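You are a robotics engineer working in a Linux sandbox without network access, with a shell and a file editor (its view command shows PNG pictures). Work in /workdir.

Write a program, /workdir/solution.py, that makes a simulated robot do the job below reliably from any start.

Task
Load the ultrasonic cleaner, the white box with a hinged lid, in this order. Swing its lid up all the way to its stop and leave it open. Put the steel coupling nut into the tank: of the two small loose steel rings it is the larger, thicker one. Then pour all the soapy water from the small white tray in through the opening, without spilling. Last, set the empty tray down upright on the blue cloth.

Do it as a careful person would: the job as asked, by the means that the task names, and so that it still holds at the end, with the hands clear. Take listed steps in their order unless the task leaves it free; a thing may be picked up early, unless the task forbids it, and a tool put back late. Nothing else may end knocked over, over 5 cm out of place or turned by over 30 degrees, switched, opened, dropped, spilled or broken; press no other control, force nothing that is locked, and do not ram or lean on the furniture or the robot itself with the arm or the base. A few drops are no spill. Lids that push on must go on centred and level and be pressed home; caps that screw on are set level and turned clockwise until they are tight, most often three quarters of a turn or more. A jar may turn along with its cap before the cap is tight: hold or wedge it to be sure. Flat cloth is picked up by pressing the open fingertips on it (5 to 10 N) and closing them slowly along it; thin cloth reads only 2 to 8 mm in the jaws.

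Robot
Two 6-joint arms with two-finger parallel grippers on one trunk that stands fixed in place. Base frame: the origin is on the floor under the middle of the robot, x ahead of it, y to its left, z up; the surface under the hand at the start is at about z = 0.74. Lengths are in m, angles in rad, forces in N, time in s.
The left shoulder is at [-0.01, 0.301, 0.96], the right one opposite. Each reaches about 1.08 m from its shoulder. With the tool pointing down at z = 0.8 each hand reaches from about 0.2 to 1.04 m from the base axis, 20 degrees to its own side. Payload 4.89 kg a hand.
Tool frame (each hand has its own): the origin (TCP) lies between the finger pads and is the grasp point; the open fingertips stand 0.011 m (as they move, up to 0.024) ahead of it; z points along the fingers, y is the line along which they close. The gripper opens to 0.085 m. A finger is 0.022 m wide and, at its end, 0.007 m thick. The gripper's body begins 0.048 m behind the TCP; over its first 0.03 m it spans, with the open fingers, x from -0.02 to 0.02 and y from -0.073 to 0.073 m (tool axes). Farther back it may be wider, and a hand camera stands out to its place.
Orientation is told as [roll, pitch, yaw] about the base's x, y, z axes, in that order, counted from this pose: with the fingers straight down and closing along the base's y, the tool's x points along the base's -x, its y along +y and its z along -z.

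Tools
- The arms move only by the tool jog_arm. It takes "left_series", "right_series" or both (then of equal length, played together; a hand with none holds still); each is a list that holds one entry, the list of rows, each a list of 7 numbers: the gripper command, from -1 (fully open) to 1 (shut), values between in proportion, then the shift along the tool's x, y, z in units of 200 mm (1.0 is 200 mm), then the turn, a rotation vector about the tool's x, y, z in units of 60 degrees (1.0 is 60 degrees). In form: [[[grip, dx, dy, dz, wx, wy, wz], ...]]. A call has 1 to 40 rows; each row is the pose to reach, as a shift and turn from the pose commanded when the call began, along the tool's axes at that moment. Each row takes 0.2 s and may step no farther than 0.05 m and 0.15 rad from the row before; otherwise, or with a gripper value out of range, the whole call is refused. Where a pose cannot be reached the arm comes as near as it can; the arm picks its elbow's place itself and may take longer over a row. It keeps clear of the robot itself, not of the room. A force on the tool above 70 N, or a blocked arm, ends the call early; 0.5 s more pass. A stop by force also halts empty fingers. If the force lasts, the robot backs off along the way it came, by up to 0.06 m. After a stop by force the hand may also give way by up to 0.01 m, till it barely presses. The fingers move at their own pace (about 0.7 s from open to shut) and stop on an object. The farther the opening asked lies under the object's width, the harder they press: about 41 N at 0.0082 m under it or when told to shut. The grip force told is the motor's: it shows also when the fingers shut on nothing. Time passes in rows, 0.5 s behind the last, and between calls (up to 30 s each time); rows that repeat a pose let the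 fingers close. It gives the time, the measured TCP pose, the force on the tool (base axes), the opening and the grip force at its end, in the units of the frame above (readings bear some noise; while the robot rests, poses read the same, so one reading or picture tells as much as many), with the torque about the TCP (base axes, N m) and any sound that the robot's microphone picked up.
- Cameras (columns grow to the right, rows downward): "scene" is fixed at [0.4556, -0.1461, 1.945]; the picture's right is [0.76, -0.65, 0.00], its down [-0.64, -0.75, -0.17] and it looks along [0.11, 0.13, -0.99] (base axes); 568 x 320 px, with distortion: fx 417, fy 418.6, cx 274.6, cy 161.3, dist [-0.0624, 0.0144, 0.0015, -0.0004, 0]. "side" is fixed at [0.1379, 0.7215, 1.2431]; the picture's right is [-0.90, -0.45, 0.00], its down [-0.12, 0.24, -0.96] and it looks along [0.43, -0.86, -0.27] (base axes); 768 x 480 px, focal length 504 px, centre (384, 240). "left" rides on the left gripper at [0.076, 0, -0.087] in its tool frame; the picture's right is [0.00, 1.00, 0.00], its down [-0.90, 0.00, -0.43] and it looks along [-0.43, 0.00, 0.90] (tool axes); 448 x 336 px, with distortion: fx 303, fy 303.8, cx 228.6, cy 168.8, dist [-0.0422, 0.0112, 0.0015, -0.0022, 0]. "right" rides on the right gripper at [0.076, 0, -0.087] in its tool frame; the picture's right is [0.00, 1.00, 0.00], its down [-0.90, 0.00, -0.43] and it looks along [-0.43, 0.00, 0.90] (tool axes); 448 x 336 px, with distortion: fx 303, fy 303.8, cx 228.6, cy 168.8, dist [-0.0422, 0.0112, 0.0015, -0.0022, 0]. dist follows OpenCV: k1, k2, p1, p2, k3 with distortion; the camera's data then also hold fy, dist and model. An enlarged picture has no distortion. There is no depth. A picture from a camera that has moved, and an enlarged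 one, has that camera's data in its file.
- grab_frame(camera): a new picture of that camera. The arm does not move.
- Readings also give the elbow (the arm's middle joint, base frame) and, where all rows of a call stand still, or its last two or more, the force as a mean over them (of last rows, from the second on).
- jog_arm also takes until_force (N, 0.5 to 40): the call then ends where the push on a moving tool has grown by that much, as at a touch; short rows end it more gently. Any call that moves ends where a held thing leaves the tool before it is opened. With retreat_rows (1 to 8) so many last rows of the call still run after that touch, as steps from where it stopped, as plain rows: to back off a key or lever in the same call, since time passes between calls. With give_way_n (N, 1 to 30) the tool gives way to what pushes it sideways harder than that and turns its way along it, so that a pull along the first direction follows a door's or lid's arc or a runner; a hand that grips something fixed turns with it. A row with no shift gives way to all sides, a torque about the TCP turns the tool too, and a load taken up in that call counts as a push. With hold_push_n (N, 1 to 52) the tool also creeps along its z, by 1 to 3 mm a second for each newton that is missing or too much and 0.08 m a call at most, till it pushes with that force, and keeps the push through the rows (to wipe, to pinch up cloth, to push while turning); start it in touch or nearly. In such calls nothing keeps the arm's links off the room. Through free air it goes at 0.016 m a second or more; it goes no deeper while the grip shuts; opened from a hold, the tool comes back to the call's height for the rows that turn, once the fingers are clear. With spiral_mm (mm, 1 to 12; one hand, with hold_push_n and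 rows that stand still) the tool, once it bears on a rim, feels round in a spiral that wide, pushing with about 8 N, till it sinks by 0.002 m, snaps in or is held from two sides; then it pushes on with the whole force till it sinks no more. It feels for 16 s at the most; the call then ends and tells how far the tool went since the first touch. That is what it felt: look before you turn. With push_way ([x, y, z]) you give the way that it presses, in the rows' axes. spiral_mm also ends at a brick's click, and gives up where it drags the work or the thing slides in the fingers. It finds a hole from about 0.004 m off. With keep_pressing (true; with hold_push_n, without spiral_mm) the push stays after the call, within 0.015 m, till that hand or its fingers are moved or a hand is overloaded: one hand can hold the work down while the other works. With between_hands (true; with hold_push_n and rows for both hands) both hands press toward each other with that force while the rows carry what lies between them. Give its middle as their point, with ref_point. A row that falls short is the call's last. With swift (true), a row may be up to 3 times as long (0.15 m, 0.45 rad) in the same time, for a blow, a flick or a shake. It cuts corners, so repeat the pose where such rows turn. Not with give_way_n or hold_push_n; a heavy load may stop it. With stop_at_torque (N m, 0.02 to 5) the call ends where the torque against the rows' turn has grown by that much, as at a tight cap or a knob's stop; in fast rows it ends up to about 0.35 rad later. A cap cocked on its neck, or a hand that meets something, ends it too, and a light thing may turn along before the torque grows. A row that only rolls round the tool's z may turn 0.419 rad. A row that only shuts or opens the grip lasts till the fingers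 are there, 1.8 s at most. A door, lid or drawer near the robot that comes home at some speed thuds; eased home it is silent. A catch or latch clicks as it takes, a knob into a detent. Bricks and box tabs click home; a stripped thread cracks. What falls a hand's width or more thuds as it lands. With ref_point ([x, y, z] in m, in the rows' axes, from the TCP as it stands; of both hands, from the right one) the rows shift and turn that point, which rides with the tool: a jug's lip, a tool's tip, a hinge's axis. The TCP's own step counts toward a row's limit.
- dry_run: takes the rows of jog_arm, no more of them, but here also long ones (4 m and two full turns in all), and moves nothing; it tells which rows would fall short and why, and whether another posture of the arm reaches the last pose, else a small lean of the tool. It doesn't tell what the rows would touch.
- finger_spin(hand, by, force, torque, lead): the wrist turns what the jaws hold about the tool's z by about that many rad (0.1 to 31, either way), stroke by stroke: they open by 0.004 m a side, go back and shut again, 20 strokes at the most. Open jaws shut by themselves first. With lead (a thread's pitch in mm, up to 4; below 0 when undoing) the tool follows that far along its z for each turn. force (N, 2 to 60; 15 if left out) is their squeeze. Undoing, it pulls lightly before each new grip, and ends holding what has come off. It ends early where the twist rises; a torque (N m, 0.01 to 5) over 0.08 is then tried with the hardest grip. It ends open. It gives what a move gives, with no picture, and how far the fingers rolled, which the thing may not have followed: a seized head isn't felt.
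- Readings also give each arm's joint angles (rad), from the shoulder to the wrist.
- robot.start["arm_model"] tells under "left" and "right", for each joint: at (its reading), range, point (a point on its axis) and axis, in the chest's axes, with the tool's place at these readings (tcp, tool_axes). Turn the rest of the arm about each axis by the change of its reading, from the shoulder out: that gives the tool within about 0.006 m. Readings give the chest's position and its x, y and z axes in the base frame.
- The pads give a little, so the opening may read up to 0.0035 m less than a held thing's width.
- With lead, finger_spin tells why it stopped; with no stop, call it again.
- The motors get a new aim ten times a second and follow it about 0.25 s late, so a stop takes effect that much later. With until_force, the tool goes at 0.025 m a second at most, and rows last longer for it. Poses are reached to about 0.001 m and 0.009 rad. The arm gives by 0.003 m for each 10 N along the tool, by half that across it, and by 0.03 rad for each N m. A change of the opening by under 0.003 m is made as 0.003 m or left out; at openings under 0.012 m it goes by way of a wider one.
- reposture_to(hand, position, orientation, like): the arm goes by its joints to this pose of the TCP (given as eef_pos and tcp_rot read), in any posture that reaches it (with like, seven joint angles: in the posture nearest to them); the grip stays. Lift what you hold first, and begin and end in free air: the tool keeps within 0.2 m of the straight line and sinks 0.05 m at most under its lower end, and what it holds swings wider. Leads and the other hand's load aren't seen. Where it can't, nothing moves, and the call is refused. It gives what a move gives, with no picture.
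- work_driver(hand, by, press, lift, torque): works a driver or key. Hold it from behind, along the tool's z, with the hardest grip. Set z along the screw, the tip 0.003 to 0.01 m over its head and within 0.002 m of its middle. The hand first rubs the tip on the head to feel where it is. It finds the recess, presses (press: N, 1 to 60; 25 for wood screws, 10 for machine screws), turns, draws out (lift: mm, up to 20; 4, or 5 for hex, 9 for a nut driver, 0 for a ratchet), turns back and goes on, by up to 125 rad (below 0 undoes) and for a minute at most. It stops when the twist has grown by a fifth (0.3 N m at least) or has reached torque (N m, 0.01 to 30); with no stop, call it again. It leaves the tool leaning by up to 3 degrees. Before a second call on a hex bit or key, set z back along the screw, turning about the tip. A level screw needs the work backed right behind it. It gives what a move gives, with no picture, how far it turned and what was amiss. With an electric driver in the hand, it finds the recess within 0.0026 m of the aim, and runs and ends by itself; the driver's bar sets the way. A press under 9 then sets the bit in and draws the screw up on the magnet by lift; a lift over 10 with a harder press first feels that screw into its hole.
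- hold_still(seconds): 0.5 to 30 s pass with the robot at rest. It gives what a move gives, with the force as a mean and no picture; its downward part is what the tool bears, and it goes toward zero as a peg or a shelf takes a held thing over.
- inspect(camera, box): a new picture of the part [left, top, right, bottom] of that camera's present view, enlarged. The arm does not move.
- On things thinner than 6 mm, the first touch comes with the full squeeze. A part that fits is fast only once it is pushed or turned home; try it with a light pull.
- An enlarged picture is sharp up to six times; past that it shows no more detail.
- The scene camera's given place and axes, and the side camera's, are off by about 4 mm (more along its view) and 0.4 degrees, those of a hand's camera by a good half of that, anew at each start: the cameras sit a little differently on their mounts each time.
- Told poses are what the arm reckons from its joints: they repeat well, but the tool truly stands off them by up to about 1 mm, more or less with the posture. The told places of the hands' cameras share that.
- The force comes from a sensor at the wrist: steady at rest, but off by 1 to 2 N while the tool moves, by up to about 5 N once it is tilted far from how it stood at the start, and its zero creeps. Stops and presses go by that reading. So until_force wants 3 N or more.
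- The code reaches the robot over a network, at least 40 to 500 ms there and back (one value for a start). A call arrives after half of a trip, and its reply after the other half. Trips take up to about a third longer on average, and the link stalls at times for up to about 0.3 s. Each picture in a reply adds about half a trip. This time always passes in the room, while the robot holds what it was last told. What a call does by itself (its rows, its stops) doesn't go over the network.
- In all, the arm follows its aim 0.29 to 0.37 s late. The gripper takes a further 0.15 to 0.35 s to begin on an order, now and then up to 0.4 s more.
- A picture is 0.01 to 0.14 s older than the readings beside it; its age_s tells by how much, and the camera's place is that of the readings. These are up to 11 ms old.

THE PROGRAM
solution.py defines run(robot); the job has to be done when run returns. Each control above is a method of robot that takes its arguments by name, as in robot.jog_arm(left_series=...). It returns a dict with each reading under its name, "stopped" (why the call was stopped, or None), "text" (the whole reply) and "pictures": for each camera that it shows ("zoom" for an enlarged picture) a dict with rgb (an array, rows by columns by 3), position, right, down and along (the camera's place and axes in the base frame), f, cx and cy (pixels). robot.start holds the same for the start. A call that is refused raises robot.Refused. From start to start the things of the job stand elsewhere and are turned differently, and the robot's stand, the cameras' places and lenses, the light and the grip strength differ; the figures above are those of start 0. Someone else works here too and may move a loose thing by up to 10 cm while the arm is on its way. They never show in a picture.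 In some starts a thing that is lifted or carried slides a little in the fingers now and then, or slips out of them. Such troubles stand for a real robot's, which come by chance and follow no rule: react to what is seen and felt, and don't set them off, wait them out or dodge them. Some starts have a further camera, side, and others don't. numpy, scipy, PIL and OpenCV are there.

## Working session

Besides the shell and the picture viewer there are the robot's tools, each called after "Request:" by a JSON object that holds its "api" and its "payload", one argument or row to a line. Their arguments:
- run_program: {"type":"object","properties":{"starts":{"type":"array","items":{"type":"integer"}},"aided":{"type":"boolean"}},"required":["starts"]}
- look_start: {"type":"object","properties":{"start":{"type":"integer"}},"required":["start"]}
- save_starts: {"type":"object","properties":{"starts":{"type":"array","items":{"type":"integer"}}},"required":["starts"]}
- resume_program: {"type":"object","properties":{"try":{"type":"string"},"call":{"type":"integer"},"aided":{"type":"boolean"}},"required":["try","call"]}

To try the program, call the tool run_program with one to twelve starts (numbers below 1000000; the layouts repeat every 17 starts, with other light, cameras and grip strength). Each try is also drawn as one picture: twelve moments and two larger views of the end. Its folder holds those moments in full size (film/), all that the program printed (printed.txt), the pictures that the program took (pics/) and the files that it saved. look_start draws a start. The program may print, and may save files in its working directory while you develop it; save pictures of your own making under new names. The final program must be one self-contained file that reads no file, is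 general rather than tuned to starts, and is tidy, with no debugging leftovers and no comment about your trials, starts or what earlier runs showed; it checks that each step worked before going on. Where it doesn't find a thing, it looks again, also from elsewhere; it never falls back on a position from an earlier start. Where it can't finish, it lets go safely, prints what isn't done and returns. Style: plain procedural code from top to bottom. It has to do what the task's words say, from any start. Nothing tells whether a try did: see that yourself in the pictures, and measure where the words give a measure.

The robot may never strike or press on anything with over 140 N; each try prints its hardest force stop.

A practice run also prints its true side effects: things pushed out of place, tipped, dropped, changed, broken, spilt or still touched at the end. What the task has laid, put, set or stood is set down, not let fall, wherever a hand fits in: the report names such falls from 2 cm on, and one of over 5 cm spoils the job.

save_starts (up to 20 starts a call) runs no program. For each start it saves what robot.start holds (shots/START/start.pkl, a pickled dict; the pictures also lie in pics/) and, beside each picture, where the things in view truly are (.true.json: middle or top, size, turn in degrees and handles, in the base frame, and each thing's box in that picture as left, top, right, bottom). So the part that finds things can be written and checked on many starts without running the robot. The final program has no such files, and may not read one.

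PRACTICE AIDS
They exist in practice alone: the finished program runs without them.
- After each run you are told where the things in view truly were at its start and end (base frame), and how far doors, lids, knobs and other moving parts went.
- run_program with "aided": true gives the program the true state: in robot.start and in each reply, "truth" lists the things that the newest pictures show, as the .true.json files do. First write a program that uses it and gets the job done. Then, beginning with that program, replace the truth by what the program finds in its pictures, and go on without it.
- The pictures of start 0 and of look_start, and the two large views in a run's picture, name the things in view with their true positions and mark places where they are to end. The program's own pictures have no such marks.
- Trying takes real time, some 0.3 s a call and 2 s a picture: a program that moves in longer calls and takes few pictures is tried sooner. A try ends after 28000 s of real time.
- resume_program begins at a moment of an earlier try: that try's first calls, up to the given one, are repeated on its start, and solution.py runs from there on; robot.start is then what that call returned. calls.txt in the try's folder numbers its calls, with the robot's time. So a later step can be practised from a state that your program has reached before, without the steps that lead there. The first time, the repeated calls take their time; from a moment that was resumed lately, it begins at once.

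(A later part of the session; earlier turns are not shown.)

```bash
cd /workdir && sed -n 1,380p dev/main.py
```

```text
"""Load the ultrasonic cleaner: lid up, coupling nut in, soapy water in, empty tray onto the cloth.

Lengths are in metres and angles in degrees. A thing's pose is (x, y, heading). A tool pose is
(x, y, z, heading, tilt, spin): the fingers tilted from straight down toward the heading, then spun about
themselves. The right hand works the lid and the tray, the left hand the nut.
"""
import cv2
import numpy as np
from scipy import ndimage
from scipy.spatial.transform import Rotation

UP = np.array([0.0, 0.0, 1.0])
FINGERS_DOWN = np.diag([-1.0, 1.0, -1.0])
WIDE = 0.085
HAND_CAMERA = np.array([0.076, 0.0, -0.087])
CLEAR_SIGHT = np.array([-0.251, 0.0, 0.968])   # a ray of the hand's camera that passes well ahead of the fingers
FINGERTIP = np.array([-0.011, 0.0, 0.024])     # the upper corner of the shut fingers' tips
LEFT_SHOULDER = np.array([-0.01, 0.301])
HAND_CORNERS = np.array([(x, side * y, z) for side in (-1, 1) for xs, y, z in (
    ((-0.011, 0.011), 0.040, 0.024), ((-0.02, 0.02), 0.070, -0.065), ((-0.055, 0.099), 0.030, -0.080),
    ((-0.055, 0.099), 0.030, -0.125), ((-0.05, 0.05), 0.050, -0.200)) for x in xs])

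TABLE = 0.74
CLEANER_TOP = TABLE + 0.125
TANK_FLOOR = TABLE + 0.0415
TRAY_RIM = TABLE + 0.042
TRAY_WALL = 0.0425         # from the tray's middle to the middle of a long wall
NUT_HEIGHT = 0.015
NUT_GRASP = 0.0285         # height of the TCP over what the nut stands on
TRAY_GRASP = TABLE + 0.035
CARRY = CLEANER_TOP + 0.068
NUT_TILT = 25
TRAY_TILT = 35

# An outline is (length, width, corner radius, top, foot, +1 if the inside is the brighter side, else -1).
BODY = (0.248, 0.195, 0.026, CLEANER_TOP - 0.003, TABLE + 0.025, 1)
MOUTH = (0.194, 0.148, 0.020, CLEANER_TOP, CLEANER_TOP, -1)
CLEANER = dict(name="cleaner", layer="white", outlines=[BODY], coarse=0.018, fine=0.0015)
OPEN_CLEANER = dict(CLEANER, name="open cleaner", outlines=[BODY, MOUTH], coarse=0.012)
TANK = dict(CLEANER, name="tank", outlines=[MOUTH])
TRAY = dict(name="tray", layer="white", outlines=[(0.140, 0.088, 0.012, TRAY_RIM, TABLE + 0.002, 1)],
            coarse=0.012, fine=0.0015)
CLOTH = dict(name="cloth", layer="blue", outlines=[(0.24, 0.24, 0.01, TABLE, TABLE, 1)], coarse=0.024, fine=0.006)

readings = {}   # the robot's latest reply
grips = {}      # hand -> gripper command
angles = {}     # hand -> heading, tilt and spin of its tool
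loads = {}      # hand -> the width of what it carries and the tool pose at which it took it


class Stuck(Exception):
    """The job cannot go on."""


class Slipped(Exception):
    """What a hand carried has left its fingers."""


# ---------------------------------------------------------------- geometry

def way(heading):
    return np.array([np.cos(np.radians(heading)), np.sin(np.radians(heading)), 0.0])


def axes(heading, tilt, spin):
    tilted = Rotation.from_euler("ZY", [heading, -tilt], degrees=True).as_matrix()
    return tilted @ FINGERS_DOWN @ Rotation.from_euler("Z", spin, degrees=True).as_matrix()


def drawn_back(pose, distance):
    return np.r_[pose[:3] - distance * axes(*pose[3:])[:, 2], pose[3:]]


def at_height(pose, z):
    return np.r_[pose[:2], z, pose[3:]]


def on(pose, ahead, left, z):
    """A point given from a thing's middle, along and across its heading."""
    return np.r_[pose[:2], z] + ahead * way(pose[2]) + left * way(pose[2] + 90)


def within(pose, points):
    """The inverse of on(): how far points lie ahead and to the left of a thing's middle."""
    return (np.asarray(points)[..., :2] - pose[:2]) @ np.array([way(pose[2])[:2], way(pose[2] + 90)[:2]]).T


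def apart(a, b):
    return np.linalg.norm(a[:2] - b[:2])


def grid(*axes):
    return np.stack(np.meshgrid(*axes, indexing="ij"), axis=-1).reshape(-1, len(axes))


def clearance(cleaner, pose):
    """How far the hand stays from the cleaner and its raised lid on its way in to this tool pose."""
    corners = HAND_CORNERS @ axes(*pose[3:]).T
    points = np.vstack([drawn_back(pose, back)[:3] + corners for back in (0.0, 0.05, 0.10, 0.15)])
    points = np.c_[within(cleaner, points), points[:, 2] - TABLE]
    boxes = (((0, 0, 0), (0.125, 0.103, 0.127)), ((0.127, 0, 0), (0.027, 0.082, 0.372)))
    return min((np.abs(points - middle) - half).max(axis=1).min() for middle, half in boxes)


def viewpoint(point, distance, heading, tilt, spin=0):
    """The tool pose from which the hand's camera has a clear sight of a point."""
    return np.r_[point - axes(heading, tilt, spin) @ (distance * CLEAR_SIGHT + HAND_CAMERA), heading, tilt, spin]


# ---------------------------------------------------------------- moving

def need(worked, trouble):
    if not worked:
        raise Stuck(trouble)


def tool(hand):
    """The measured position and axes of a hand's tool."""
    turn = Rotation.from_euler("xyz", readings[hand + "_tcp_rot"]).as_matrix()
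    return np.array(readings[hand + "_eef_pos"]), turn @ FINGERS_DOWN


def here(hand):
    return np.r_[readings[hand + "_eef_pos"], angles[hand]]


def force(hand):
    return np.array(readings[hand + "_wrist_force"])


def step_to(hand, pose):
    """The shift and the turn (rad) from a hand's tool to a pose, in the tool's axes."""
    place, frame = tool(hand)
    return frame.T @ (pose[:3] - place), Rotation.from_matrix(frame.T @ axes(*pose[3:])).as_rotvec()


def miss(hand, pose):
    shift, turn = step_to(hand, pose)
    return np.linalg.norm(shift) + 0.1 * np.linalg.norm(turn)


def play(robot, hand, poses, **options):
    """Go through the tool poses, one a row, and tell whether the last one was reached."""
    steps = [step_to(hand, pose) for pose in poses]
    rows = [np.r_[grips[hand], shift / 0.2, turn / np.radians(60)].tolist() for shift, turn in steps]
    readings.update(robot.jog_arm(**{hand + "_series": [rows]}, **options))
    arrived = not readings["stopped"] and miss(hand, poses[-1]) < 0.008
    angles[hand] = (poses[-1] if arrived else min(poses, key=lambda pose: miss(hand, pose)))[3:]
    if hand in loads and readings[hand + "_opening"] < loads[hand]["width"] / 2:
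        del loads[hand]
        raise Slipped
    return arrived


def try_move(robot, hand, pose, speed=0.2, turning=40, rest=0, **options):
    """Ease along a straight line to a tool pose and tell whether it was reached."""
    start = here(hand)
    change = pose - start
    seconds = np.pi / 2 * max(np.linalg.norm(change[:3]) / speed, np.abs(change[3:]).sum() / turning)
    count = max(1, int(np.ceil(seconds / 0.2)))
    if count + rest > 40:
        return (try_move(robot, hand, start + change / 2, speed, turning, **options)
                and try_move(robot, hand, pose, speed, turning, rest, **options))
    shares = (1 - np.cos(np.pi * np.arange(1, count + 1) / count)) / 2
    return play(robot, hand, [start + share * change for share in shares] + [pose] * rest, **options)


def move(robot, hand, pose, **pace):
    """Move through free air; a second go makes up for a row that fell short."""
    if not try_move(robot, hand, pose, **pace):
        need(not readings["stopped"], f"the {hand} hand met something on its way")
        need(try_move(robot, hand, pose, **pace), f"the {hand} hand cannot reach where it has to go")


def rise(robot, hand, height, speed=0.12):
    if here(hand)[2] < height - 0.002:
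        move(robot, hand, at_height(here(hand), height), speed=speed)


def park(robot, hand, ahead=0.45):
    """Raise an empty hand to its own side, from where its camera overlooks the bench."""
    rise(robot, hand, 1.05)
    want_opening(hand, WIDE)
    move(robot, hand, np.array([ahead, 0.38 if hand == "left" else -0.38, 1.24, 0, 0, 0]))


def want_opening(hand, opening):
    """Have the fingers go to this opening along with the next move."""
    grips[hand] = float(np.clip(1 - 2 * opening / WIDE, -1, 1))


def release(robot, hand, opening):
    loads.pop(hand, None)
    want_opening(hand, opening)
    play(robot, hand, [here(hand)])


def take(robot, hand, thinnest, thickest):
    """Shut the fingers and tell whether they hold something of the right width; if not, open them as before."""
    before = readings[hand + "_opening"]
    want_opening(hand, 0.0)
    play(robot, hand, [here(hand)] * 3)
    width = readings[hand + "_opening"]
    if thinnest < width < thickest:
        loads[hand] = dict(width=width, pose=here(hand))
    else:
        release(robot, hand, before)
    return hand in loads


def lower(robot, hand, pose):
    """Sink slowly until the load touches down, at about this pose; return how far above it that was."""
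    heights = np.arange(here(hand)[2], pose[2] - 0.009, -0.002)[1:]
    for first in range(0, len(heights), 40):
        if not play(robot, hand, [at_height(pose, z) for z in heights[first:first + 40]], until_force=4):
            break
    return here(hand)[2] - pose[2]


# ---------------------------------------------------------------- seeing

def look(robot, camera, box=None):
    """Take a picture and prepare it: undistorted, split into layers, and blank where the fingers are."""
    if box is None:
        picture = robot.grab_frame(camera=camera)["pictures"][camera]
    else:
        picture = robot.inspect(camera=camera, box=box)["pictures"]["zoom"]
    lens = np.array([[picture["f"], 0, picture["cx"]], [0, picture.get("fy") or picture["f"], picture["cy"]], [0, 0, 1]])
    rgb = np.asarray(picture["rgb"], np.float32)
    if picture.get("dist") is not None:
        rgb = cv2.undistort(rgb, lens, np.array(picture["dist"], float))
    eye = np.array(picture["position"], float)
    projection = lens @ np.array([picture["right"], picture["down"], picture["along"]], float)
    hidden = np.ones(rgb.shape[:2], bool)
    hidden[2:-2, 2:-2] = False
    if camera in grips:
        place, frame = tool(camera)
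        opening = readings[camera + "_opening"]
        rows, columns = np.indices(hidden.shape)
        rays = np.dstack([columns, rows, np.ones(hidden.shape)]) @ np.linalg.inv(projection).T @ frame
        origin = frame.T @ (eye - place)
        tip = 0.014 + 0.013 * np.sqrt(max(0.0, 1 - opening / WIDE))
        for x in (-0.013, 0.0, 0.013):
            hit = origin + rays * (x - origin[0]) / np.minimum(rays[..., :1], -1e-6)
            out, z = np.abs(hit[..., 1]) - opening / 2, hit[..., 2]
            hidden |= (out > -0.003) & (z < tip) & ((out < 0.018) | (z < tip - 0.028))
    rgb[hidden] = np.nan
    red, green, blue = np.moveaxis(rgb, 2, 0)
    blueness = np.maximum(blue - red, 0)
    return dict(eye=eye, projection=projection, f=lens[0, 0], grey=rgb.mean(axis=2), blue=2 * blueness,
                white=np.maximum(rgb.min(axis=2) - 1.5 * blueness, 0), tint=np.log((green + blue + 2) / (2 * red + 2)))


def pixels(view, points):
    image = (points - view["eye"]) @ view["projection"].T
    return image[..., :2] / np.maximum(image[..., 2:], 1e-3)


def sample(view, layer, points):
    """A layer's values at points in the room; NaN where the picture does not show them."""
    at = pixels(view, points)
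    return ndimage.map_coordinates(view[layer], [at[..., 1], at[..., 0]], order=1, cval=np.nan)


def trace(poses, length, width, corner, count):
    """Evenly spread points round a rounded rectangle at each pose, and their outward normals, as complex numbers."""
    normals = np.exp(2j * np.pi * (np.arange(721) + 0.5) / 720)
    points = (np.sign(normals.real) * (length / 2 - corner) + 1j * np.sign(normals.imag) * (width / 2 - corner)
              + corner * normals)
    run = np.r_[0, np.cumsum(np.abs(np.diff(points)))]
    stations = (np.arange(count) + 0.5) * run[-1] / count
    turn = np.exp(1j * np.radians(poses[:, 2:]))
    return (poses[:, :1] + 1j * poses[:, 1:2] + turn * np.interp(stations, run, points),
            turn * np.interp(stations, run, normals))


def contrasts(view, thing, poses, band, count=48):
    """For each pose, how strongly the picture changes across the thing's outline, point by point (1 is plainly)."""
    found = []
    for length, width, corner, top, foot, sign in thing["outlines"]:
        points, normals = trace(poses, length, width, corner, count)
        faces_camera = ((complex(*view["eye"][:2]) - points) * normals.conj()).real > 0
        z = np.where(faces_camera, foot, top)
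        inside, outside = (sample(view, thing["layer"], np.dstack([p.real, p.imag, z]))
                           for p in (points - band * normals, points + band * normals))
        found.append(np.clip(sign * (inside - outside) / 90, -0.5, 1))
    return np.hstack(found)


def scores(views, thing, poses, band, count=48):
    return sum(np.nan_to_num(contrasts(view, thing, poses, band, count)).mean(axis=1) for view in views)


def refine(views, thing, pose, band):
    """Settle a rough pose onto the outline in ever finer steps."""
    steps = grid(*[np.arange(-2, 3)] * 3) * [0.5, 0.5, np.degrees(1 / thing["outlines"][0][0])]
    while band > 0.7 * thing["fine"]:
        poses = pose + band * steps
        score = scores(views, thing, poses, band)
        pose = poses[score > score.max() - 0.002].mean(axis=0)
        band *= 0.6
    return np.r_[pose[:2], (pose[2] + 90) % 180 - 90]


def fits(views, thing, middle, span):
    """The best poses of a thing within a span of a place, the best first."""
    step = thing["coarse"]
    offsets = np.arange(-span, span, step)
    poses = grid(middle[0] + offsets, middle[1] + offsets,
                 np.arange(-90, 90, np.degrees(2 * step / thing["outlines"][0][0])))
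    score = scores(views, thing, poses, step, count=24)
    best = []
    for _ in range(4):
        pose = poses[score.argmax()]
        score[np.linalg.norm(poses[:, :2] - pose[:2], axis=1) < 0.04] = -np.inf
        best.append(refine(views, thing, pose, step))
    return np.array(best)[np.argsort(-scores(views, thing, np.array(best), step / 2))]


def shows(view, thing, pose, band=0.0, in_view=0.6):
    """Whether the picture bears out the thing's outline at this pose."""
    contrast = contrasts(view, thing, pose[None], band or 2.5 * thing["fine"])[0]
    seen = contrast[~np.isnan(contrast)]
    return len(seen) >= in_view * len(contrast) and np.mean(seen > 0.15) > 0.65


def rough_poses(robot, thing):
    """Yield likely poses of a thing on the bench, from ever new places of the free hands' cameras."""
    for ahead in (None, 0.45, 0.62, 0.33):
        for hand in grips:
            if ahead and hand not in loads:
                park(robot, hand, ahead)
        views = [look(robot, camera) for camera in ("scene", "left", "right")]
        for pose in fits(views, thing, (0.62, -0.05), 0.42)[:2]:
            if any(shows(view, thing, pose, thing["coarse"], in_view=0.5) for view in views):
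                yield pose


def locate(robot, thing, hand, look_from, guess=None):
    """Find a thing and measure its pose with one hand's camera, from the tool pose that look_from(pose) gives."""
    search = rough_poses(robot, thing)
    while True:
        pose = next(search, None) if guess is None else guess
        need(pose is not None, f"the {thing['name']} was not found")
        guess = None
        for _ in range(3):
            want_opening(hand, WIDE)
            move(robot, hand, look_from(pose))
            view = look(robot, hand)
            aimed, pose = pose, fits([view], thing, pose, 0.13)[0]
            if apart(pose, aimed) < 0.025 and shows(view, thing, pose):
                return pose
            if not shows(view, thing, pose, thing["coarse"], in_view=0.3):
                break


def over_cleaner(cleaner):
    return viewpoint(on(cleaner, -0.06, 0, CLEANER_TOP), 0.34, cleaner[2], -8)


def over_tray(tray):
    return viewpoint(on(tray, 0, 0, TRAY_RIM), 0.38, tray[2], 0)


def beside_cloth(cloth):
    return viewpoint(on(cloth, 0, 0, TABLE), 0.70, -90, 28)


def rings(view, middle, span, floor):
    """Rings with the rim of the nut that stand at this height near a place, as (likeness, foot point), the best first.

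    The ferrule is too small to match: the likeness asks for edges at both radii of the nut's rim and for a
    grain that runs round with it.
    """
    step, top = 0.0006, floor + NUT_HEIGHT
    offsets = np.arange(-span - 0.02, span + 0.02, step)
    grey = sample(view, "grey", grid(middle[0] + offsets, middle[1] + offsets, [top])).reshape(len(offsets), -1)
    shown = ~ndimage.binary_dilation(np.isnan(grey), iterations=6, border_value=1)
    grey = np.log(np.nan_to_num(grey) + 15)
    blur = max(1.0, 0.5 * (view["eye"][2] - top) / view["f"] / step)
```

```bash
cd /workdir && sed -n 380,800p dev/main.py
```

```text
    blur = max(1.0, 0.5 * (view["eye"][2] - top) / view["f"] / step)
    dx, dy = (ndimage.gaussian_filter(grey, blur, order=order) * blur * shown for order in ((1, 0), (0, 1)))
    edges = cv2.Canny((4000 * dy).astype(np.int16), (4000 * dx).astype(np.int16), 80, 160, L2gradient=True) > 0
    slope = np.arctan2(dy, dx)
    power, straight, diagonal = (cv2.GaussianBlur(m, (0, 0), 2.0) for m in (dx * dx + dy * dy, dx * dx - dy * dy, 2 * dx * dy))
    likeness = np.zeros(grey.shape)
    for angle in np.radians(np.arange(0, 180, 10)):
        crossing = (edges & (np.abs(np.cos(slope - angle)) > 0.94)).astype(np.float32)
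        crossing = cv2.GaussianBlur(cv2.dilate(crossing, np.ones((3, 3))), (0, 0), 0.8)
        grain = np.maximum(2 * (straight * np.cos(2 * angle) + diagonal * np.sin(2 * angle)) / (power + 1e-4) - 1, -1)
        for radius, weight, layer in ((0.0162, 0.5, crossing), (0.0131, 0.2, crossing), (0.0147, 0.3, grain)):
            shift = np.rint(radius / step * np.array([np.cos(angle), np.sin(angle)])).astype(int)
            likeness += weight / 36 * (np.roll(layer, shift, (0, 1)) + np.roll(layer, -shift, (0, 1)))
    found = []
    for _ in range(3):
        i, j = np.unravel_index(likeness.argmax(), likeness.shape)
        found.append((likeness[i, j], np.array([middle[0] + offsets[i], middle[1] + offsets[j], floor])))
        likeness[np.hypot(offsets[:, None] - offsets[i], offsets - offsets[j]) < 0.02] = -1
    return found


def nut_near(view, place, span):
    likeness, nut = rings(view, place, span, place[2])[0]
    return nut if likeness > 0.56 else None


def nut_in_view(robot, place, span):
    """Where the left camera sees the nut at this place's height, each candidate checked in an enlarged picture."""
    view = look(robot, "left")
    for likeness, nut in rings(view, place, span, place[2]):
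        if likeness > 0.28:
            column, row = np.clip(pixels(view, nut + NUT_HEIGHT * UP), (80, 60), (368, 276)).astype(int).tolist()
            nut = nut_near(look(robot, "left", [column - 80, row - 60, column + 80, row + 60]), nut, 0.005)
            if nut is not None:
                return nut
    return None


# ---------------------------------------------------------------- the lid

def under_lid(cleaner, angle, radius, gap=0.002):
    """The tool pose that puts the fingertips a gap under the lid, at a radius from its hinge."""
    ahead, lean = way(cleaner[2]), (cleaner[2], 58, 0)
    sine, cosine = np.sin(np.radians(angle)), np.cos(np.radians(angle))
    tip = (on(cleaner, 0.105, 0, CLEANER_TOP + 0.003) + radius * (sine * UP - cosine * ahead)
           - gap * (sine * ahead + cosine * UP))
    return np.r_[tip - axes(*lean) @ FINGERTIP, lean]


def swing_lid(robot, cleaner):
    """Hook the shut fingers under the lid's tab and swing it up; tell whether its stop was felt."""
    before_lid = under_lid(cleaner, 0, 0.32, -0.06)
    want_opening("right", 0.0)
    move(robot, "right", before_lid)
    move(robot, "right", under_lid(cleaner, 0, 0.265, 0.011), speed=0.1)
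    hook = [(0, radius, 0.011) for radius in np.linspace(0.265, 0.235, 8)]
    lift = [(0, 0.235, 0.006), (1, 0.234, 0.004), (2, 0.233), (4, 0.231), (7, 0.229), (11, 0.227)]
    swing = [(angle, 0.224) for angle in (*range(16, 92, 5), 94, 96, 96, 96, 96)]
    arc = [under_lid(cleaner, *station) for station in hook + lift + swing]
    if not play(robot, "right", arc, until_force=6):
        play(robot, "right", arc[np.argmin([miss("right", pose) for pose in arc])::-1])
        move(robot, "right", before_lid, speed=0.1)
        return False
    free, at_stop = force("right"), False
    for angle in np.arange(96.5, 104, 0.5):
        play(robot, "right", [under_lid(cleaner, angle, 0.224)] * 4)
        at_stop = (free - force("right")) @ way(cleaner[2]) > 2.0
        if at_stop:
            break
    move(robot, "right", under_lid(cleaner, 90, 0.224, 0.18))
    return at_stop


def open_lid(robot):
    """Swing the lid up to its stop and return the cleaner's pose."""
    park(robot, "left")
    cleaner = locate(robot, CLEANER, "right", over_cleaner)
    for _ in range(3):
        at_stop = swing_lid(robot, cleaner)
        cleaner = locate(robot, CLEANER, "right", over_cleaner, cleaner)
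        view = look(robot, "right")
        if at_stop and shows(view, TANK, cleaner, 0.007):
            park(robot, "right")
            return refine([view], OPEN_CLEANER, cleaner, 0.004)
    raise Stuck("the lid did not come up to its stop")


# ---------------------------------------------------------------- the nut

def reaching(place, aside):
    """Angles for the left tool at a place: leaning about along the arm, its camera on the far side, looking down."""
    x, y = place[:2] - LEFT_SHOULDER
    return np.degrees(np.arctan2(y, x)) + 11 + aside, NUT_TILT, 180


def find_nut(robot, cleaner, first=None):
    """Search the bench round the cleaner for the nut and return the point that it stands on."""
    spots = [on(cleaner, ahead, left, TABLE) for ahead, left in (
        (0.08, 0.25), (-0.10, 0.25), (0.08, 0.36), (-0.26, 0.05), (-0.26, 0.35), (0.12, 0.21))]
    for spot in spots if first is None else [np.r_[first[:2], TABLE]] + spots:
        rise(robot, "left", 1.0)
        want_opening("left", WIDE)
        if try_move(robot, "left", viewpoint(spot, 0.42, *reaching(spot, 0))):
            nut = nut_in_view(robot, spot, 0.19)
            if nut is not None:
                return nut
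    return None


def nut_grasp(nut, aside):
    lean = reaching(nut, aside)
    return np.r_[nut + NUT_GRASP * UP - 0.004 * way(lean[0]), lean]


def pick_nut(robot, cleaner, nut):
    """Close in on the nut, checking its place at each halt, and grip it; tell whether it is held."""
    blocked = 0
    for _ in range(6):
        asides = [aside for aside in (0, 30, 60, 90) if clearance(cleaner, nut_grasp(nut, aside)) > 0.003]
        if not asides:
            return False
        aside = asides[blocked % len(asides)]
        want_opening("left", 0.052)
        move(robot, "left", drawn_back(nut_grasp(nut, aside), 0.15))
        aimed, nut = nut, nut_near(look(robot, "left"), nut, 0.11)
        if nut is None:
            return False
        if apart(nut, aimed) > 0.015:
            continue
        for back in (0.04, 0.0):
            if not try_move(robot, "left", drawn_back(nut_grasp(nut, aside), back), speed=0.04, until_force=5):
                blocked += 1
                break
            seen = nut_near(look(robot, "left"), nut, 0.01)
            if seen is None or apart(seen, nut) > 0.005:
                break
            nut = seen
        else:
            if take(robot, "left", 0.028, 0.037):
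                return True
        move(robot, "left", drawn_back(here("left"), 0.06), speed=0.08)
    return False


def tank_spot(cleaner):
    """The left tool pose that stands the nut on the tank's floor with the hand clear of the rim."""
    place = on(cleaner, -0.012, -0.010, TANK_FLOOR + NUT_GRASP)
    heading, tilt, spin = reaching(place, -4)
    return np.r_[place, max(heading, cleaner[2] - 20), tilt, spin]


def over_tank(cleaner):
    return drawn_back(at_height(tank_spot(cleaner), CLEANER_TOP - 0.015), 0.13)


def place_nut(robot, cleaner):
    """Carry the held nut over the tank, lower it until it touches the floor and let go; return the cleaner's pose."""
    lift = max(0.02, CARRY - here("left")[2]) / np.cos(np.radians(NUT_TILT))
    move(robot, "left", drawn_back(here("left"), lift), speed=0.15)
    for _ in range(4):
        move(robot, "left", over_tank(cleaner))
        view = look(robot, "left")
        seen = refine([view], OPEN_CLEANER, cleaner, 0.008)
        if not shows(view, OPEN_CLEANER, seen, 0.005, in_view=0.3):
            cleaner = fits([view, look(robot, "scene")], OPEN_CLEANER, cleaner, 0.13)[0]
            continue
        cleaner = (cleaner + seen) / 2 if apart(seen, cleaner) < 0.01 else seen
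        spot = tank_spot(cleaner)
        move(robot, "left", at_height(spot, CLEANER_TOP - 0.01), speed=0.1)
        if lower(robot, "left", spot) < 0.015:
            release(robot, "left", 0.040)
            return cleaner
        rise(robot, "left", CLEANER_TOP + 0.005, speed=0.05)
    raise Stuck("the nut could not be lowered into the tank")


def load_nut(robot, cleaner):
    """Put the nut into the tank, fetching it again if it slips; return the cleaner's pose."""
    nut = find_nut(robot, cleaner)
    for _ in range(6):
        need(nut is not None, "the nut was not found")
        if not pick_nut(robot, cleaner, nut):
            nut = find_nut(robot, cleaner, nut)
            continue
        try:
            cleaner = place_nut(robot, cleaner)
        except Slipped:
            print("The nut slipped out of the fingers; looking for it.")
        let_go_at = here("left")
        over_mouth = np.all(np.abs(within(cleaner, let_go_at)) < (0.075, 0.05))
        rise(robot, "left", CLEANER_TOP + 0.005 if over_mouth else CARRY, speed=0.06)
        move(robot, "left", over_tank(cleaner), speed=0.12)
        release(robot, "left", WIDE)
        if nut_in_view(robot, on(cleaner, 0, 0, TANK_FLOOR), 0.08) is None:
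            nut = nut_in_view(robot, on(cleaner, 0, 0, CLEANER_TOP), 0.11)
            if nut is None:
                nut = find_nut(robot, cleaner, None if over_mouth else let_go_at)
            if nut is not None or not over_mouth:
                continue
            print("The nut was let go within the tank's mouth and lies nowhere outside it.")
        park(robot, "left")
        return cleaner
    raise Stuck("the nut could not be picked up")


# ---------------------------------------------------------------- the tray

def tray_grasp(middle, heading, side):
    """The right tool pose that pinches the left (side 1) or right (side -1) long wall of a standing tray."""
    return np.r_[on(np.r_[middle[:2], heading], -0.005, side * TRAY_WALL, TRAY_GRASP), heading, TRAY_TILT, 0]


def tray_grasps(cleaner, tray):
    """The ways to take the tray, as (heading, side): first those well clear of the cleaner that turn the wrist least."""
    ways = []
    for heading in tray[2] + np.array([-180, 0, 180]):
        for side in (1, -1):
            gap = clearance(cleaner, tray_grasp(tray, heading, side))
            turning = abs(heading - tray[2]) / 3 + abs(heading - cleaner[2] - 90 * side)
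            if gap > 0.003 and abs(heading - cleaner[2]) < 115:
                ways.append((turning - 4000 * min(gap, 0.025), heading, side))
    return [(heading, side) for _, heading, side in sorted(ways)]


def end_wall_in_place(view, tray, heading, side):
    """Whether the foot of the tray's near end shows where it should, with the fingers astride the long wall."""
    pose = np.r_[tray[:2], heading]
    points = [[on(pose, ahead, side * left, TABLE + 0.002) for left in (0.005, 0.015, 0.025)]
              for ahead in np.arange(-0.080, -0.056, 0.001)]
    profile = sample(view, "white", np.array(points)).mean(axis=1)
    return np.nan_to_num(profile[3:] - profile[:-3]).max() > 20


def pick_tray(robot, cleaner, tray):
    """Pinch the tray by a long wall and lift it; return the side that is held."""
    blocked, doubted = 0, []
    for _ in range(6):
        rise(robot, "right", CARRY)
        tray = locate(robot, TRAY, "right", over_tray, tray)
        ways = tray_grasps(cleaner, tray)
        need(ways, "there is no room for the hand at the tray")
        heading, side = ways[blocked % len(ways)]
        want_opening("right", 0.035)
        if abs(heading - tray[2]) > 90:
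            move(robot, "right", np.r_[here("right")[:3], heading, 0, 0])
        move(robot, "right", drawn_back(tray_grasp(tray, heading, side), 0.13))
        view = look(robot, "right")
        seen = refine([view], TRAY, tray, 0.005)
        if apart(seen, tray) > 0.012 or not shows(view, TRAY, seen, 0.003):
            continue
        tray = np.r_[(seen[:2] + tray[:2]) / 2, tray[2]]
        if not try_move(robot, "right", tray_grasp(tray, heading, side), speed=0.04, until_force=5):
            blocked += 1
        elif any(apart(tray, pose) < 0.005 for pose in doubted) or end_wall_in_place(look(robot, "right"), tray, heading, side):
            if take(robot, "right", 0.001, 0.008):
                rise(robot, "right", TRAY_GRASP + 0.02, speed=0.03)
                rise(robot, "right", CARRY, speed=0.06)
                return side
        else:
            doubted.append(tray)
        move(robot, "right", drawn_back(here("right"), 0.07), speed=0.08)
    raise Stuck("the tray could not be picked up")


def pouring(cleaner, side, angle):
    """The right tool pose with the tray tipped by an angle about its far lip, which hangs over the tank's middle."""
    heading = cleaner[2] + 90 * side
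    ahead = way(heading)
    sine, cosine = np.sin(np.radians(angle)), np.cos(np.radians(angle))
    lip = on(cleaner, 0, 0, CLEANER_TOP + np.interp(angle, (0, 15, 45), (0.075, 0.055, 0.025))) - 0.005 * ahead
    place = (lip - 0.075 * (cosine * ahead - sine * UP) - (TRAY_RIM - TRAY_GRASP) * (sine * ahead + cosine * UP)
             + side * TRAY_WALL * way(heading + 90))
    return np.r_[place, heading, TRAY_TILT - angle, 0]


def pour(robot, cleaner, side):
    """Tip the held tray past upright over the tank and level it again; return the weight that it lost."""
    move(robot, "right", pouring(cleaner, side, 0), speed=0.08, turning=22, rest=4)
    full = force("right")[2]
    for first, last, rest in ((0, 35, 3), (35, 70, 3), (70, 105, 14), (105, 0, 4)):
        tips = [*np.linspace(first, last, 23)[1:]] + [last] * rest
        need(play(robot, "right", [pouring(cleaner, side, angle) for angle in tips]), "the tray could not be tipped")
    return force("right")[2] - full


def set_on_cloth(robot, cloth, side):
    """Stand the held tray on the middle of the cloth; return the poses of tray and cloth."""
    heading = 25 + 35 * side
    for _ in range(3):
        spot = tray_grasp(cloth, heading, side)
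        move(robot, "right", at_height(spot, CARRY), speed=0.15, turning=30)
        aimed, cloth = cloth, fits([look(robot, camera) for camera in ("left", "scene")], CLOTH, cloth, 0.13)[0]
        if apart(cloth, aimed) < 0.02:
            break
    move(robot, "right", at_height(spot, TRAY_GRASP + 0.035), speed=0.1)
    need(lower(robot, "right", spot) < 0.03, "something is in the tray's way on the cloth")
    release(robot, "right", 0.035)
    rise(robot, "right", CARRY, speed=0.1)
    return np.r_[aimed[:2], heading], cloth


def holds_water(view, tray):
    """Whether the tray's inside has the water's blue-green tint, as against its rim."""
    rim, inside = (trace(tray[None], length, width, 0.011, 64)[0][0] for length, width in ((0.137, 0.085), (0.09, 0.045)))
    rim, inside = (np.nanmedian(sample(view, "tint", np.c_[p.real, p.imag, np.full(len(p), z)]))
                   for p, z in ((rim, TRAY_RIM), (inside, TABLE + 0.02)))
    return inside - rim > 0.025


def empty_tray(robot, cleaner, todo):
    """Pour the tray out and stand it on the cloth, fetching it again if it slips or a check fails."""
    cloth = locate(robot, CLOTH, "left", beside_cloth)
    tray, pours = None, 0
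    for _ in range(5):
        try:
            side = pick_tray(robot, cleaner, tray)
            if "water" in todo:
                lost = pour(robot, cleaner, side)
                pours += 1
                if lost > 0.4 or pours > 1:
                    del todo["water"]
            cloth = locate(robot, CLOTH, "left", beside_cloth, cloth)
            tray, cloth = set_on_cloth(robot, cloth, side)
        except Slipped:
            print("The tray slipped out of the fingers; looking for it.")
            rise(robot, "right", 1.05)
            tray = None
            continue
        tray = locate(robot, TRAY, "right", over_tray, tray)
        if not holds_water(look(robot, "right"), tray):
            todo.pop("water", None)
        elif pours < 2:
            todo["water"] = "pour all the water into the tank"
        corners = [on(tray, ahead, left, TABLE) for ahead in (-0.07, 0.07) for left in (-0.044, 0.044)]
        if "water" not in todo and np.abs(within(cloth, corners)).max() < 0.115:
            del todo["tray"]
            return
    raise Stuck("the tray would not be emptied and stood on the cloth")


# ---------------------------------------------------------------- the job

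def let_go(robot):
    """Stand whatever is still held back where it was taken from, and lift both hands clear."""
    for hand in grips:
        try:
            if hand in loads:
                taken_at = loads[hand]["pose"]
                try_move(robot, hand, at_height(here(hand), 1.0), speed=0.06)
                try_move(robot, hand, np.r_[here(hand)[:4], taken_at[4:]], turning=20)
                try_move(robot, hand, at_height(taken_at, CARRY), speed=0.08, turning=20)
                lower(robot, hand, taken_at)
                release(robot, hand, readings[hand + "_opening"] + 0.02)
            try_move(robot, hand, at_height(here(hand), max(here(hand)[2], 1.0)), speed=0.05, until_force=10)
        except (Slipped, robot.Refused):
            print(f"The {hand} hand could not be cleared.")


def run(robot):
    readings.update(robot.start)
    loads.clear()
    for hand in ("left", "right"):
        _, pitch, yaw = np.degrees(readings[hand + "_tcp_rot"])
        angles[hand] = np.array([yaw, -pitch, 0.0])
        want_opening(hand, WIDE)
    todo = dict(lid="swing the lid up to its stop", nut="put the nut into the tank",
                water="pour all the water into the tank", tray="stand the empty tray on the cloth")
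    try:
        cleaner = open_lid(robot)
        del todo["lid"]
        cleaner = load_nut(robot, cleaner)
        del todo["nut"]
        empty_tray(robot, cleaner, todo)
        park(robot, "right")
        print("Done: the lid is up, the nut and the water are in the tank, and the tray stands on the cloth.")
    except (Stuck, robot.Refused) as trouble:
        let_go(robot)
        print(f"Stopped, because {trouble}. Not done: {'; '.join(todo.values()) or 'only parking the hand'}.")
```

```bash
cd /workdir && cat dev/wrap.py; ls runs | tail -20
```

```text
# ===== practice wrapper =====
import builtins, pickle, json, sys
np.set_printoptions(suppress=True, precision=3, linewidth=200)
def log(*a):
    with open('log.txt', 'a') as f: builtins.print(*a, file=f)
def print(*a):
    log('PRINT', *a); builtins.print(*a)
TR = {}; SEEN = {}; NPIC = [0]
NAMES = ('coupling nut', 'soapy water tray', 'wiping cloth', 'ultrasonic cleaner', 'steel ferrule')
class Spy:
    def __init__(s, robot): s.r = robot; s.start = robot.start; s.Refused = robot.Refused; note(robot.start)
    def jog_arm(s, **k):
        r = s.r.jog_arm(**k); h = 'left' if 'left_series' in k else 'right'
        fr = sys._getframe(1); names = []
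        while fr and fr.f_code.co_name != 'run': names.append(fr.f_code.co_name); fr = fr.f_back
        names = [n for n in names if n not in ('play', 'try_move', 'move', '_play', 'w')]
        log(' ', h, 't', r['time_s'], '<'.join(names[:2]), len(k[h + '_series'][0]), r[h + '_eef_pos'], 'F', r[h + '_wrist_force'], 'o', r[h + '_opening'], r[h + '_grip_force'], 'q', np.round(r[h + '_joint angles'], 2)[[0, 1, 3, 4, 5, 6]], ('STOP ' + r['stopped'][:60]) if r['stopped'] else '')
        for l in r['text'].split('\n'):
            if 'ound' in l or 'short' in l: log('TEXT', l[:300])
        return r
    def pic(s, r, key, cam):
        NPIC[0] += 1; name = 'p%03d_%s' % (NPIC[0], cam)
        fr = sys._getframe(3); note(r)
        pickle.dump(dict(pic=r['pictures'][key], cam=cam, truth=dict(TR), readings={k: v for k, v in readings.items() if k not in ('pictures', 'truth', 'arm_model')}, by=fr.f_code.co_name), open(name + '.pkl', 'wb'))
        cv2.imwrite(name + '.png', r['pictures'][key]['rgb'][:, :, ::-1]); log('PIC', name, fr.f_code.co_name)
        return r
    def grab_frame(s, camera): return s.pic(s.r.grab_frame(camera=camera), camera, camera)
    def inspect(s, camera, box): return s.pic(s.r.inspect(camera=camera, box=box), 'zoom', camera)
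    def __getattr__(s, n): return getattr(s.r, n)
def note(r):
    for t in r.get('truth') or []:
        n = t['name']; TR[n] = t
        if n in NAMES:
            c = np.array(t['centre']); h = {'coupling nut': 'left', 'soapy water tray': 'right'}.get(n)
            if h in loads:
                p, R = tool(h); log('INHAND', n, np.round(R.T @ (c - p) * 1000, 1), t.get('yaw'), t.get('tilt'))
            elif n in SEEN and np.linalg.norm(c - SEEN[n]) > 0.003: log('MOVED', n, SEEN[n], c, t.get('yaw'), t.get('tilt'))
            SEEN[n] = c
def spy(name, show):
    f = globals()[name]
    def w(*a, **k):
        v = f(*a, **k); log(name.upper(), show(v, *a, **k)); return v
    globals()[name] = w
def off(n, p):
    return None if n not in TR or p is None else np.round((p[:2] - np.array(TR[n]['centre'][:2])) * 1000, 1)
LONG = {'cleaner': 'ultrasonic cleaner', 'open cleaner': 'ultrasonic cleaner', 'tank': 'ultrasonic cleaner', 'tray': 'soapy water tray', 'cloth': 'wiping cloth'}
def show_shows(v, view, thing, pose, band=0.0, in_view=0.6):
    c = contrasts(view, thing, pose[None], band or 2.5 * thing['fine'])[0]; s = c[~np.isnan(c)]
    return '%s %s band %.3f view %.2f/%.2f good %.2f pose %s off %s' % (thing['name'], bool(v), band, len(s) / len(c), in_view, np.mean(s > 0.15) if len(s) else 0, pose, off(LONG[thing['name']], pose))
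spy('shows', show_shows)
spy('rings', lambda v, view, m, span, floor: '%.3f %.3f %s' % (span, floor, [(round(float(l), 2), str(p[:2]), str(off('coupling nut', p))) for l, p in v[:2]]))
spy('lower', lambda v, *a: round(v, 4)); spy('pour', lambda v, *a: round(v, 2)); spy('swing_lid', lambda v, *a: v)
spy('tray_grasps', lambda v, *a: np.round(v)); spy('holds_water', lambda v, *a: v); spy('take', lambda v, *a: v)
_run = run
def run(robot): _run(Spy(robot))
spy('end_wall_in_place', lambda v, *a: v)
006_start10
007_start1
007_start11
007_start2
007_start3
007_start5
007_start6
008_start10
008_start12
008_start13
008_start14
008_start4
008_start7
008_start8
008_start9
009_start17
009_start20
009_start23
010_start15
010_start16
```

```bash
cd /workdir && cat dev/main.py dev/wrap.py > solution.py && python -c "import solution"
```

```text
(no output)
```

Request:
{"api": "run_program", "payload": {
  "starts": [15,10,14],
  "aided": true
}}

```text
start 15: the program ran to its end; ended at 226 s after 83 calls; force stops 0; side effects: none; picture: runs/011_start15/film.png
truly, at the start (base frame, m): ultrasonic cleaner lid middle [0.762, -0.196, 0.867], turned to -0.0 degrees (shut 0.0, open 100.0); coupling nut middle [0.898, 0.042, 0.748], turned -90.0 degrees; ultrasonic cleaner middle [0.771, -0.194, 0.802], turned -92.0 degrees; soapy water tray middle [0.546, -0.177, 0.761], turned -105.0 degrees; wiping cloth middle [0.417, 0.098, 0.741], its own corners [[0.295, 0.224, 0.741], [0.29, -0.015, 0.741], [0.531, -0.022, 0.741], [0.536, 0.217, 0.741]], 100% lying open
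truly, at the end (base frame, m): ultrasonic cleaner lid middle [0.895, -0.199, 0.981], turned to 100.0 degrees (shut 0.0, open 100.0); coupling nut middle [0.763, -0.208, 0.789], turned -105.0 degrees; ultrasonic cleaner middle [0.771, -0.194, 0.802], turned -92.0 degrees; soapy water tray middle [0.414, 0.094, 0.762], turned -120.0 degrees; wiping cloth middle [0.417, 0.098, 0.741], its own corners [[0.295, 0.224, 0.741], [0.29, -0.015, 0.741], [0.531, -0.022, 0.741], [0.536, 0.217, 0.741]], 100% lying open; front organiser lid middle [0.697, 0.477, 0.896], turned to -0.0 degrees (shut 0.0, open 100.0); lid middle [0.59, 0.56, 0.829], turned -90.0 degrees
truly, parts that move: ultrasonic cleaner lid turns from 0 (shut) to 100 (open) degrees: -0 at the start, -0 to 100 on the way, 100 at the end; front organiser lid turns from 0 (shut) to 100 (open) degrees: -0 at the start, -0 to -0 on the way, -0 at the end; lower rod holder bolt turns from 0 (shut) to 360 (open) degrees: 0 at the start, 0 to 0 on the way, 0 at the end; lower rod holder slides from 0 (shut) to 170 (open) mm: 0 at the start, 0 to 0 on the way, 0 at the end; ultrasonic cleaner start key slides from 0 (shut) to 2 (open) mm: -0 at the start, -0 to -0 on the way, -0 at the end; spare valve knob turns from 0 (shut) to 180 (open) degrees: -0 at the start, -0 to -0 on the way, -0 at the end; dewar bail turns from -152 (shut) to 152 (open) degrees: 150.3 at the start, 150.3 to 150.3 on the way, 150.3 at the end; second organiser lid turns from 0 (shut) to 100 (open) degrees: -0 at the start, -0 to -0 on the way, -0 at the end
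Done: the lid is up, the nut and the water are in the tank, and the tray stands on the cloth.

start 10: the program ran to its end; ended at 216 s after 83 calls; force stops 0; side effects: none; picture: runs/011_start10/film.png
truly, at the start (base frame, m): ultrasonic cleaner lid middle [0.812, -0.246, 0.867], turned to -0.0 degrees (shut 0.0, open 100.0); coupling nut middle [0.948, -0.008, 0.748], turned -90.0 degrees; ultrasonic cleaner middle [0.821, -0.244, 0.802], turned -92.0 degrees; soapy water tray middle [0.595, -0.287, 0.761], turned -1.0 degrees; wiping cloth middle [0.467, 0.048, 0.741], its own corners [[0.344, 0.174, 0.741], [0.34, -0.065, 0.741], [0.581, -0.072, 0.741], [0.586, 0.167, 0.741]], 100% lying open
truly, at the end (base frame, m): ultrasonic cleaner lid middle [0.945, -0.249, 0.981], turned to 100.0 degrees (shut 0.0, open 100.0); coupling nut middle [0.811, -0.255, 0.789], turned -105.0 degrees; ultrasonic cleaner middle [0.821, -0.244, 0.802], turned -92.0 degrees; soapy water tray middle [0.468, 0.051, 0.762], turned 60.0 degrees; wiping cloth middle [0.467, 0.048, 0.741], its own corners [[0.345, 0.174, 0.741], [0.34, -0.065, 0.741], [0.581, -0.072, 0.741], [0.586, 0.167, 0.741]], 100% lying open; front organiser lid middle [0.747, 0.427, 0.896], turned to -0.0 degrees (shut 0.0, open 100.0); lid middle [0.64, 0.51, 0.829], turned -90.0 degrees
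truly, parts that move: ultrasonic cleaner lid turns from 0 (shut) to 100 (open) degrees: -0 at the start, -0 to 100 on the way, 100 at the end; lower rod holder bolt turns from 0 (shut) to 360 (open) degrees: 0 at the start, 0 to 0 on the way, 0 at the end; lower rod holder slides from 0 (shut) to 170 (open) mm: 0 at the start, 0 to 0 on the way, 0 at the end; ultrasonic cleaner start key slides from 0 (shut) to 2 (open) mm: -0 at the start, -0 to -0 on the way, -0 at the end; upper rod holder bolt turns from 0 (shut) to 360 (open) degrees: 0 at the start, 0 to 0 on the way, 0 at the end; spare valve knob turns from 0 (shut) to 180 (open) degrees: -0 at the start, -0 to -0 on the way, -0 at the end; dewar bail turns from -152 (shut) to 152 (open) degrees: 150.3 at the start, 150.3 to 150.3 on the way, 150.3 at the end; front organiser lid turns from 0 (shut) to 100 (open) degrees: -0 at the start, -0 to -0 on the way, -0 at the end
Done: the lid is up, the nut and the water are in the tank, and the tray stands on the cloth.

start 14: the program ran to its end; ended at 222 s after 84 calls; force stops 0; side effects: none; picture: runs/011_start14/film.png
truly, at the start (base frame, m): ultrasonic cleaner lid middle [0.812, -0.246, 0.867], turned to -0.0 degrees (shut 0.0, open 100.0); coupling nut middle [0.948, -0.008, 0.748], turned -90.0 degrees; ultrasonic cleaner middle [0.821, -0.244, 0.802], turned -92.0 degrees; soapy water tray middle [0.618, -0.195, 0.761], turned -94.0 degrees; wiping cloth middle [0.467, 0.048, 0.741], its own corners [[0.344, 0.174, 0.741], [0.34, -0.065, 0.741], [0.581, -0.072, 0.741], [0.586, 0.167, 0.741]], 100% lying open
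truly, at the end (base frame, m): ultrasonic cleaner lid middle [0.945, -0.249, 0.981], turned to 100.0 degrees (shut 0.0, open 100.0); coupling nut middle [0.811, -0.257, 0.789], turned -104.0 degrees; ultrasonic cleaner middle [0.821, -0.244, 0.802], turned -92.0 degrees; soapy water tray middle [0.464, 0.046, 0.762], turned -120.0 degrees; wiping cloth middle [0.467, 0.048, 0.741], its own corners [[0.344, 0.174, 0.741], [0.34, -0.065, 0.741], [0.581, -0.072, 0.741], [0.586, 0.167, 0.741]], 100% lying open; front organiser lid middle [0.747, 0.427, 0.896], turned to -0.0 degrees (shut 0.0, open 100.0)
truly, parts that move: ultrasonic cleaner lid turns from 0 (shut) to 100 (open) degrees: -0 at the start, -0 to 100 on the way, 100 at the end; lower rod holder bolt turns from 0 (shut) to 360 (open) degrees: 0 at the start, 0 to 0 on the way, 0 at the end; lower rod holder slides from 0 (shut) to 170 (open) mm: 0 at the start, 0 to 0 on the way, 0 at the end; ultrasonic cleaner start key slides from 0 (shut) to 2 (open) mm: -0 at the start, -0 to -0 on the way, -0 at the end; spare valve knob turns from 0 (shut) to 180 (open) degrees: -0 at the start, -0 to -0 on the way, -0 at the end; dewar bail turns from -152 (shut) to 152 (open) degrees: 150.3 at the start, 150.3 to 150.3 on the way, 150.3 at the end; front organiser lid turns from 0 (shut) to 100 (open) degrees: -0 at the start, -0 to -0 on the way, -0 at the end; second organiser lid turns from 0 (shut) to 100 (open) degrees: -0 at the start, -0 to -0 on the way, -0 at the end
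Done: the lid is up, the nut and the water are in the tank, and the tray stands on the cloth.
```

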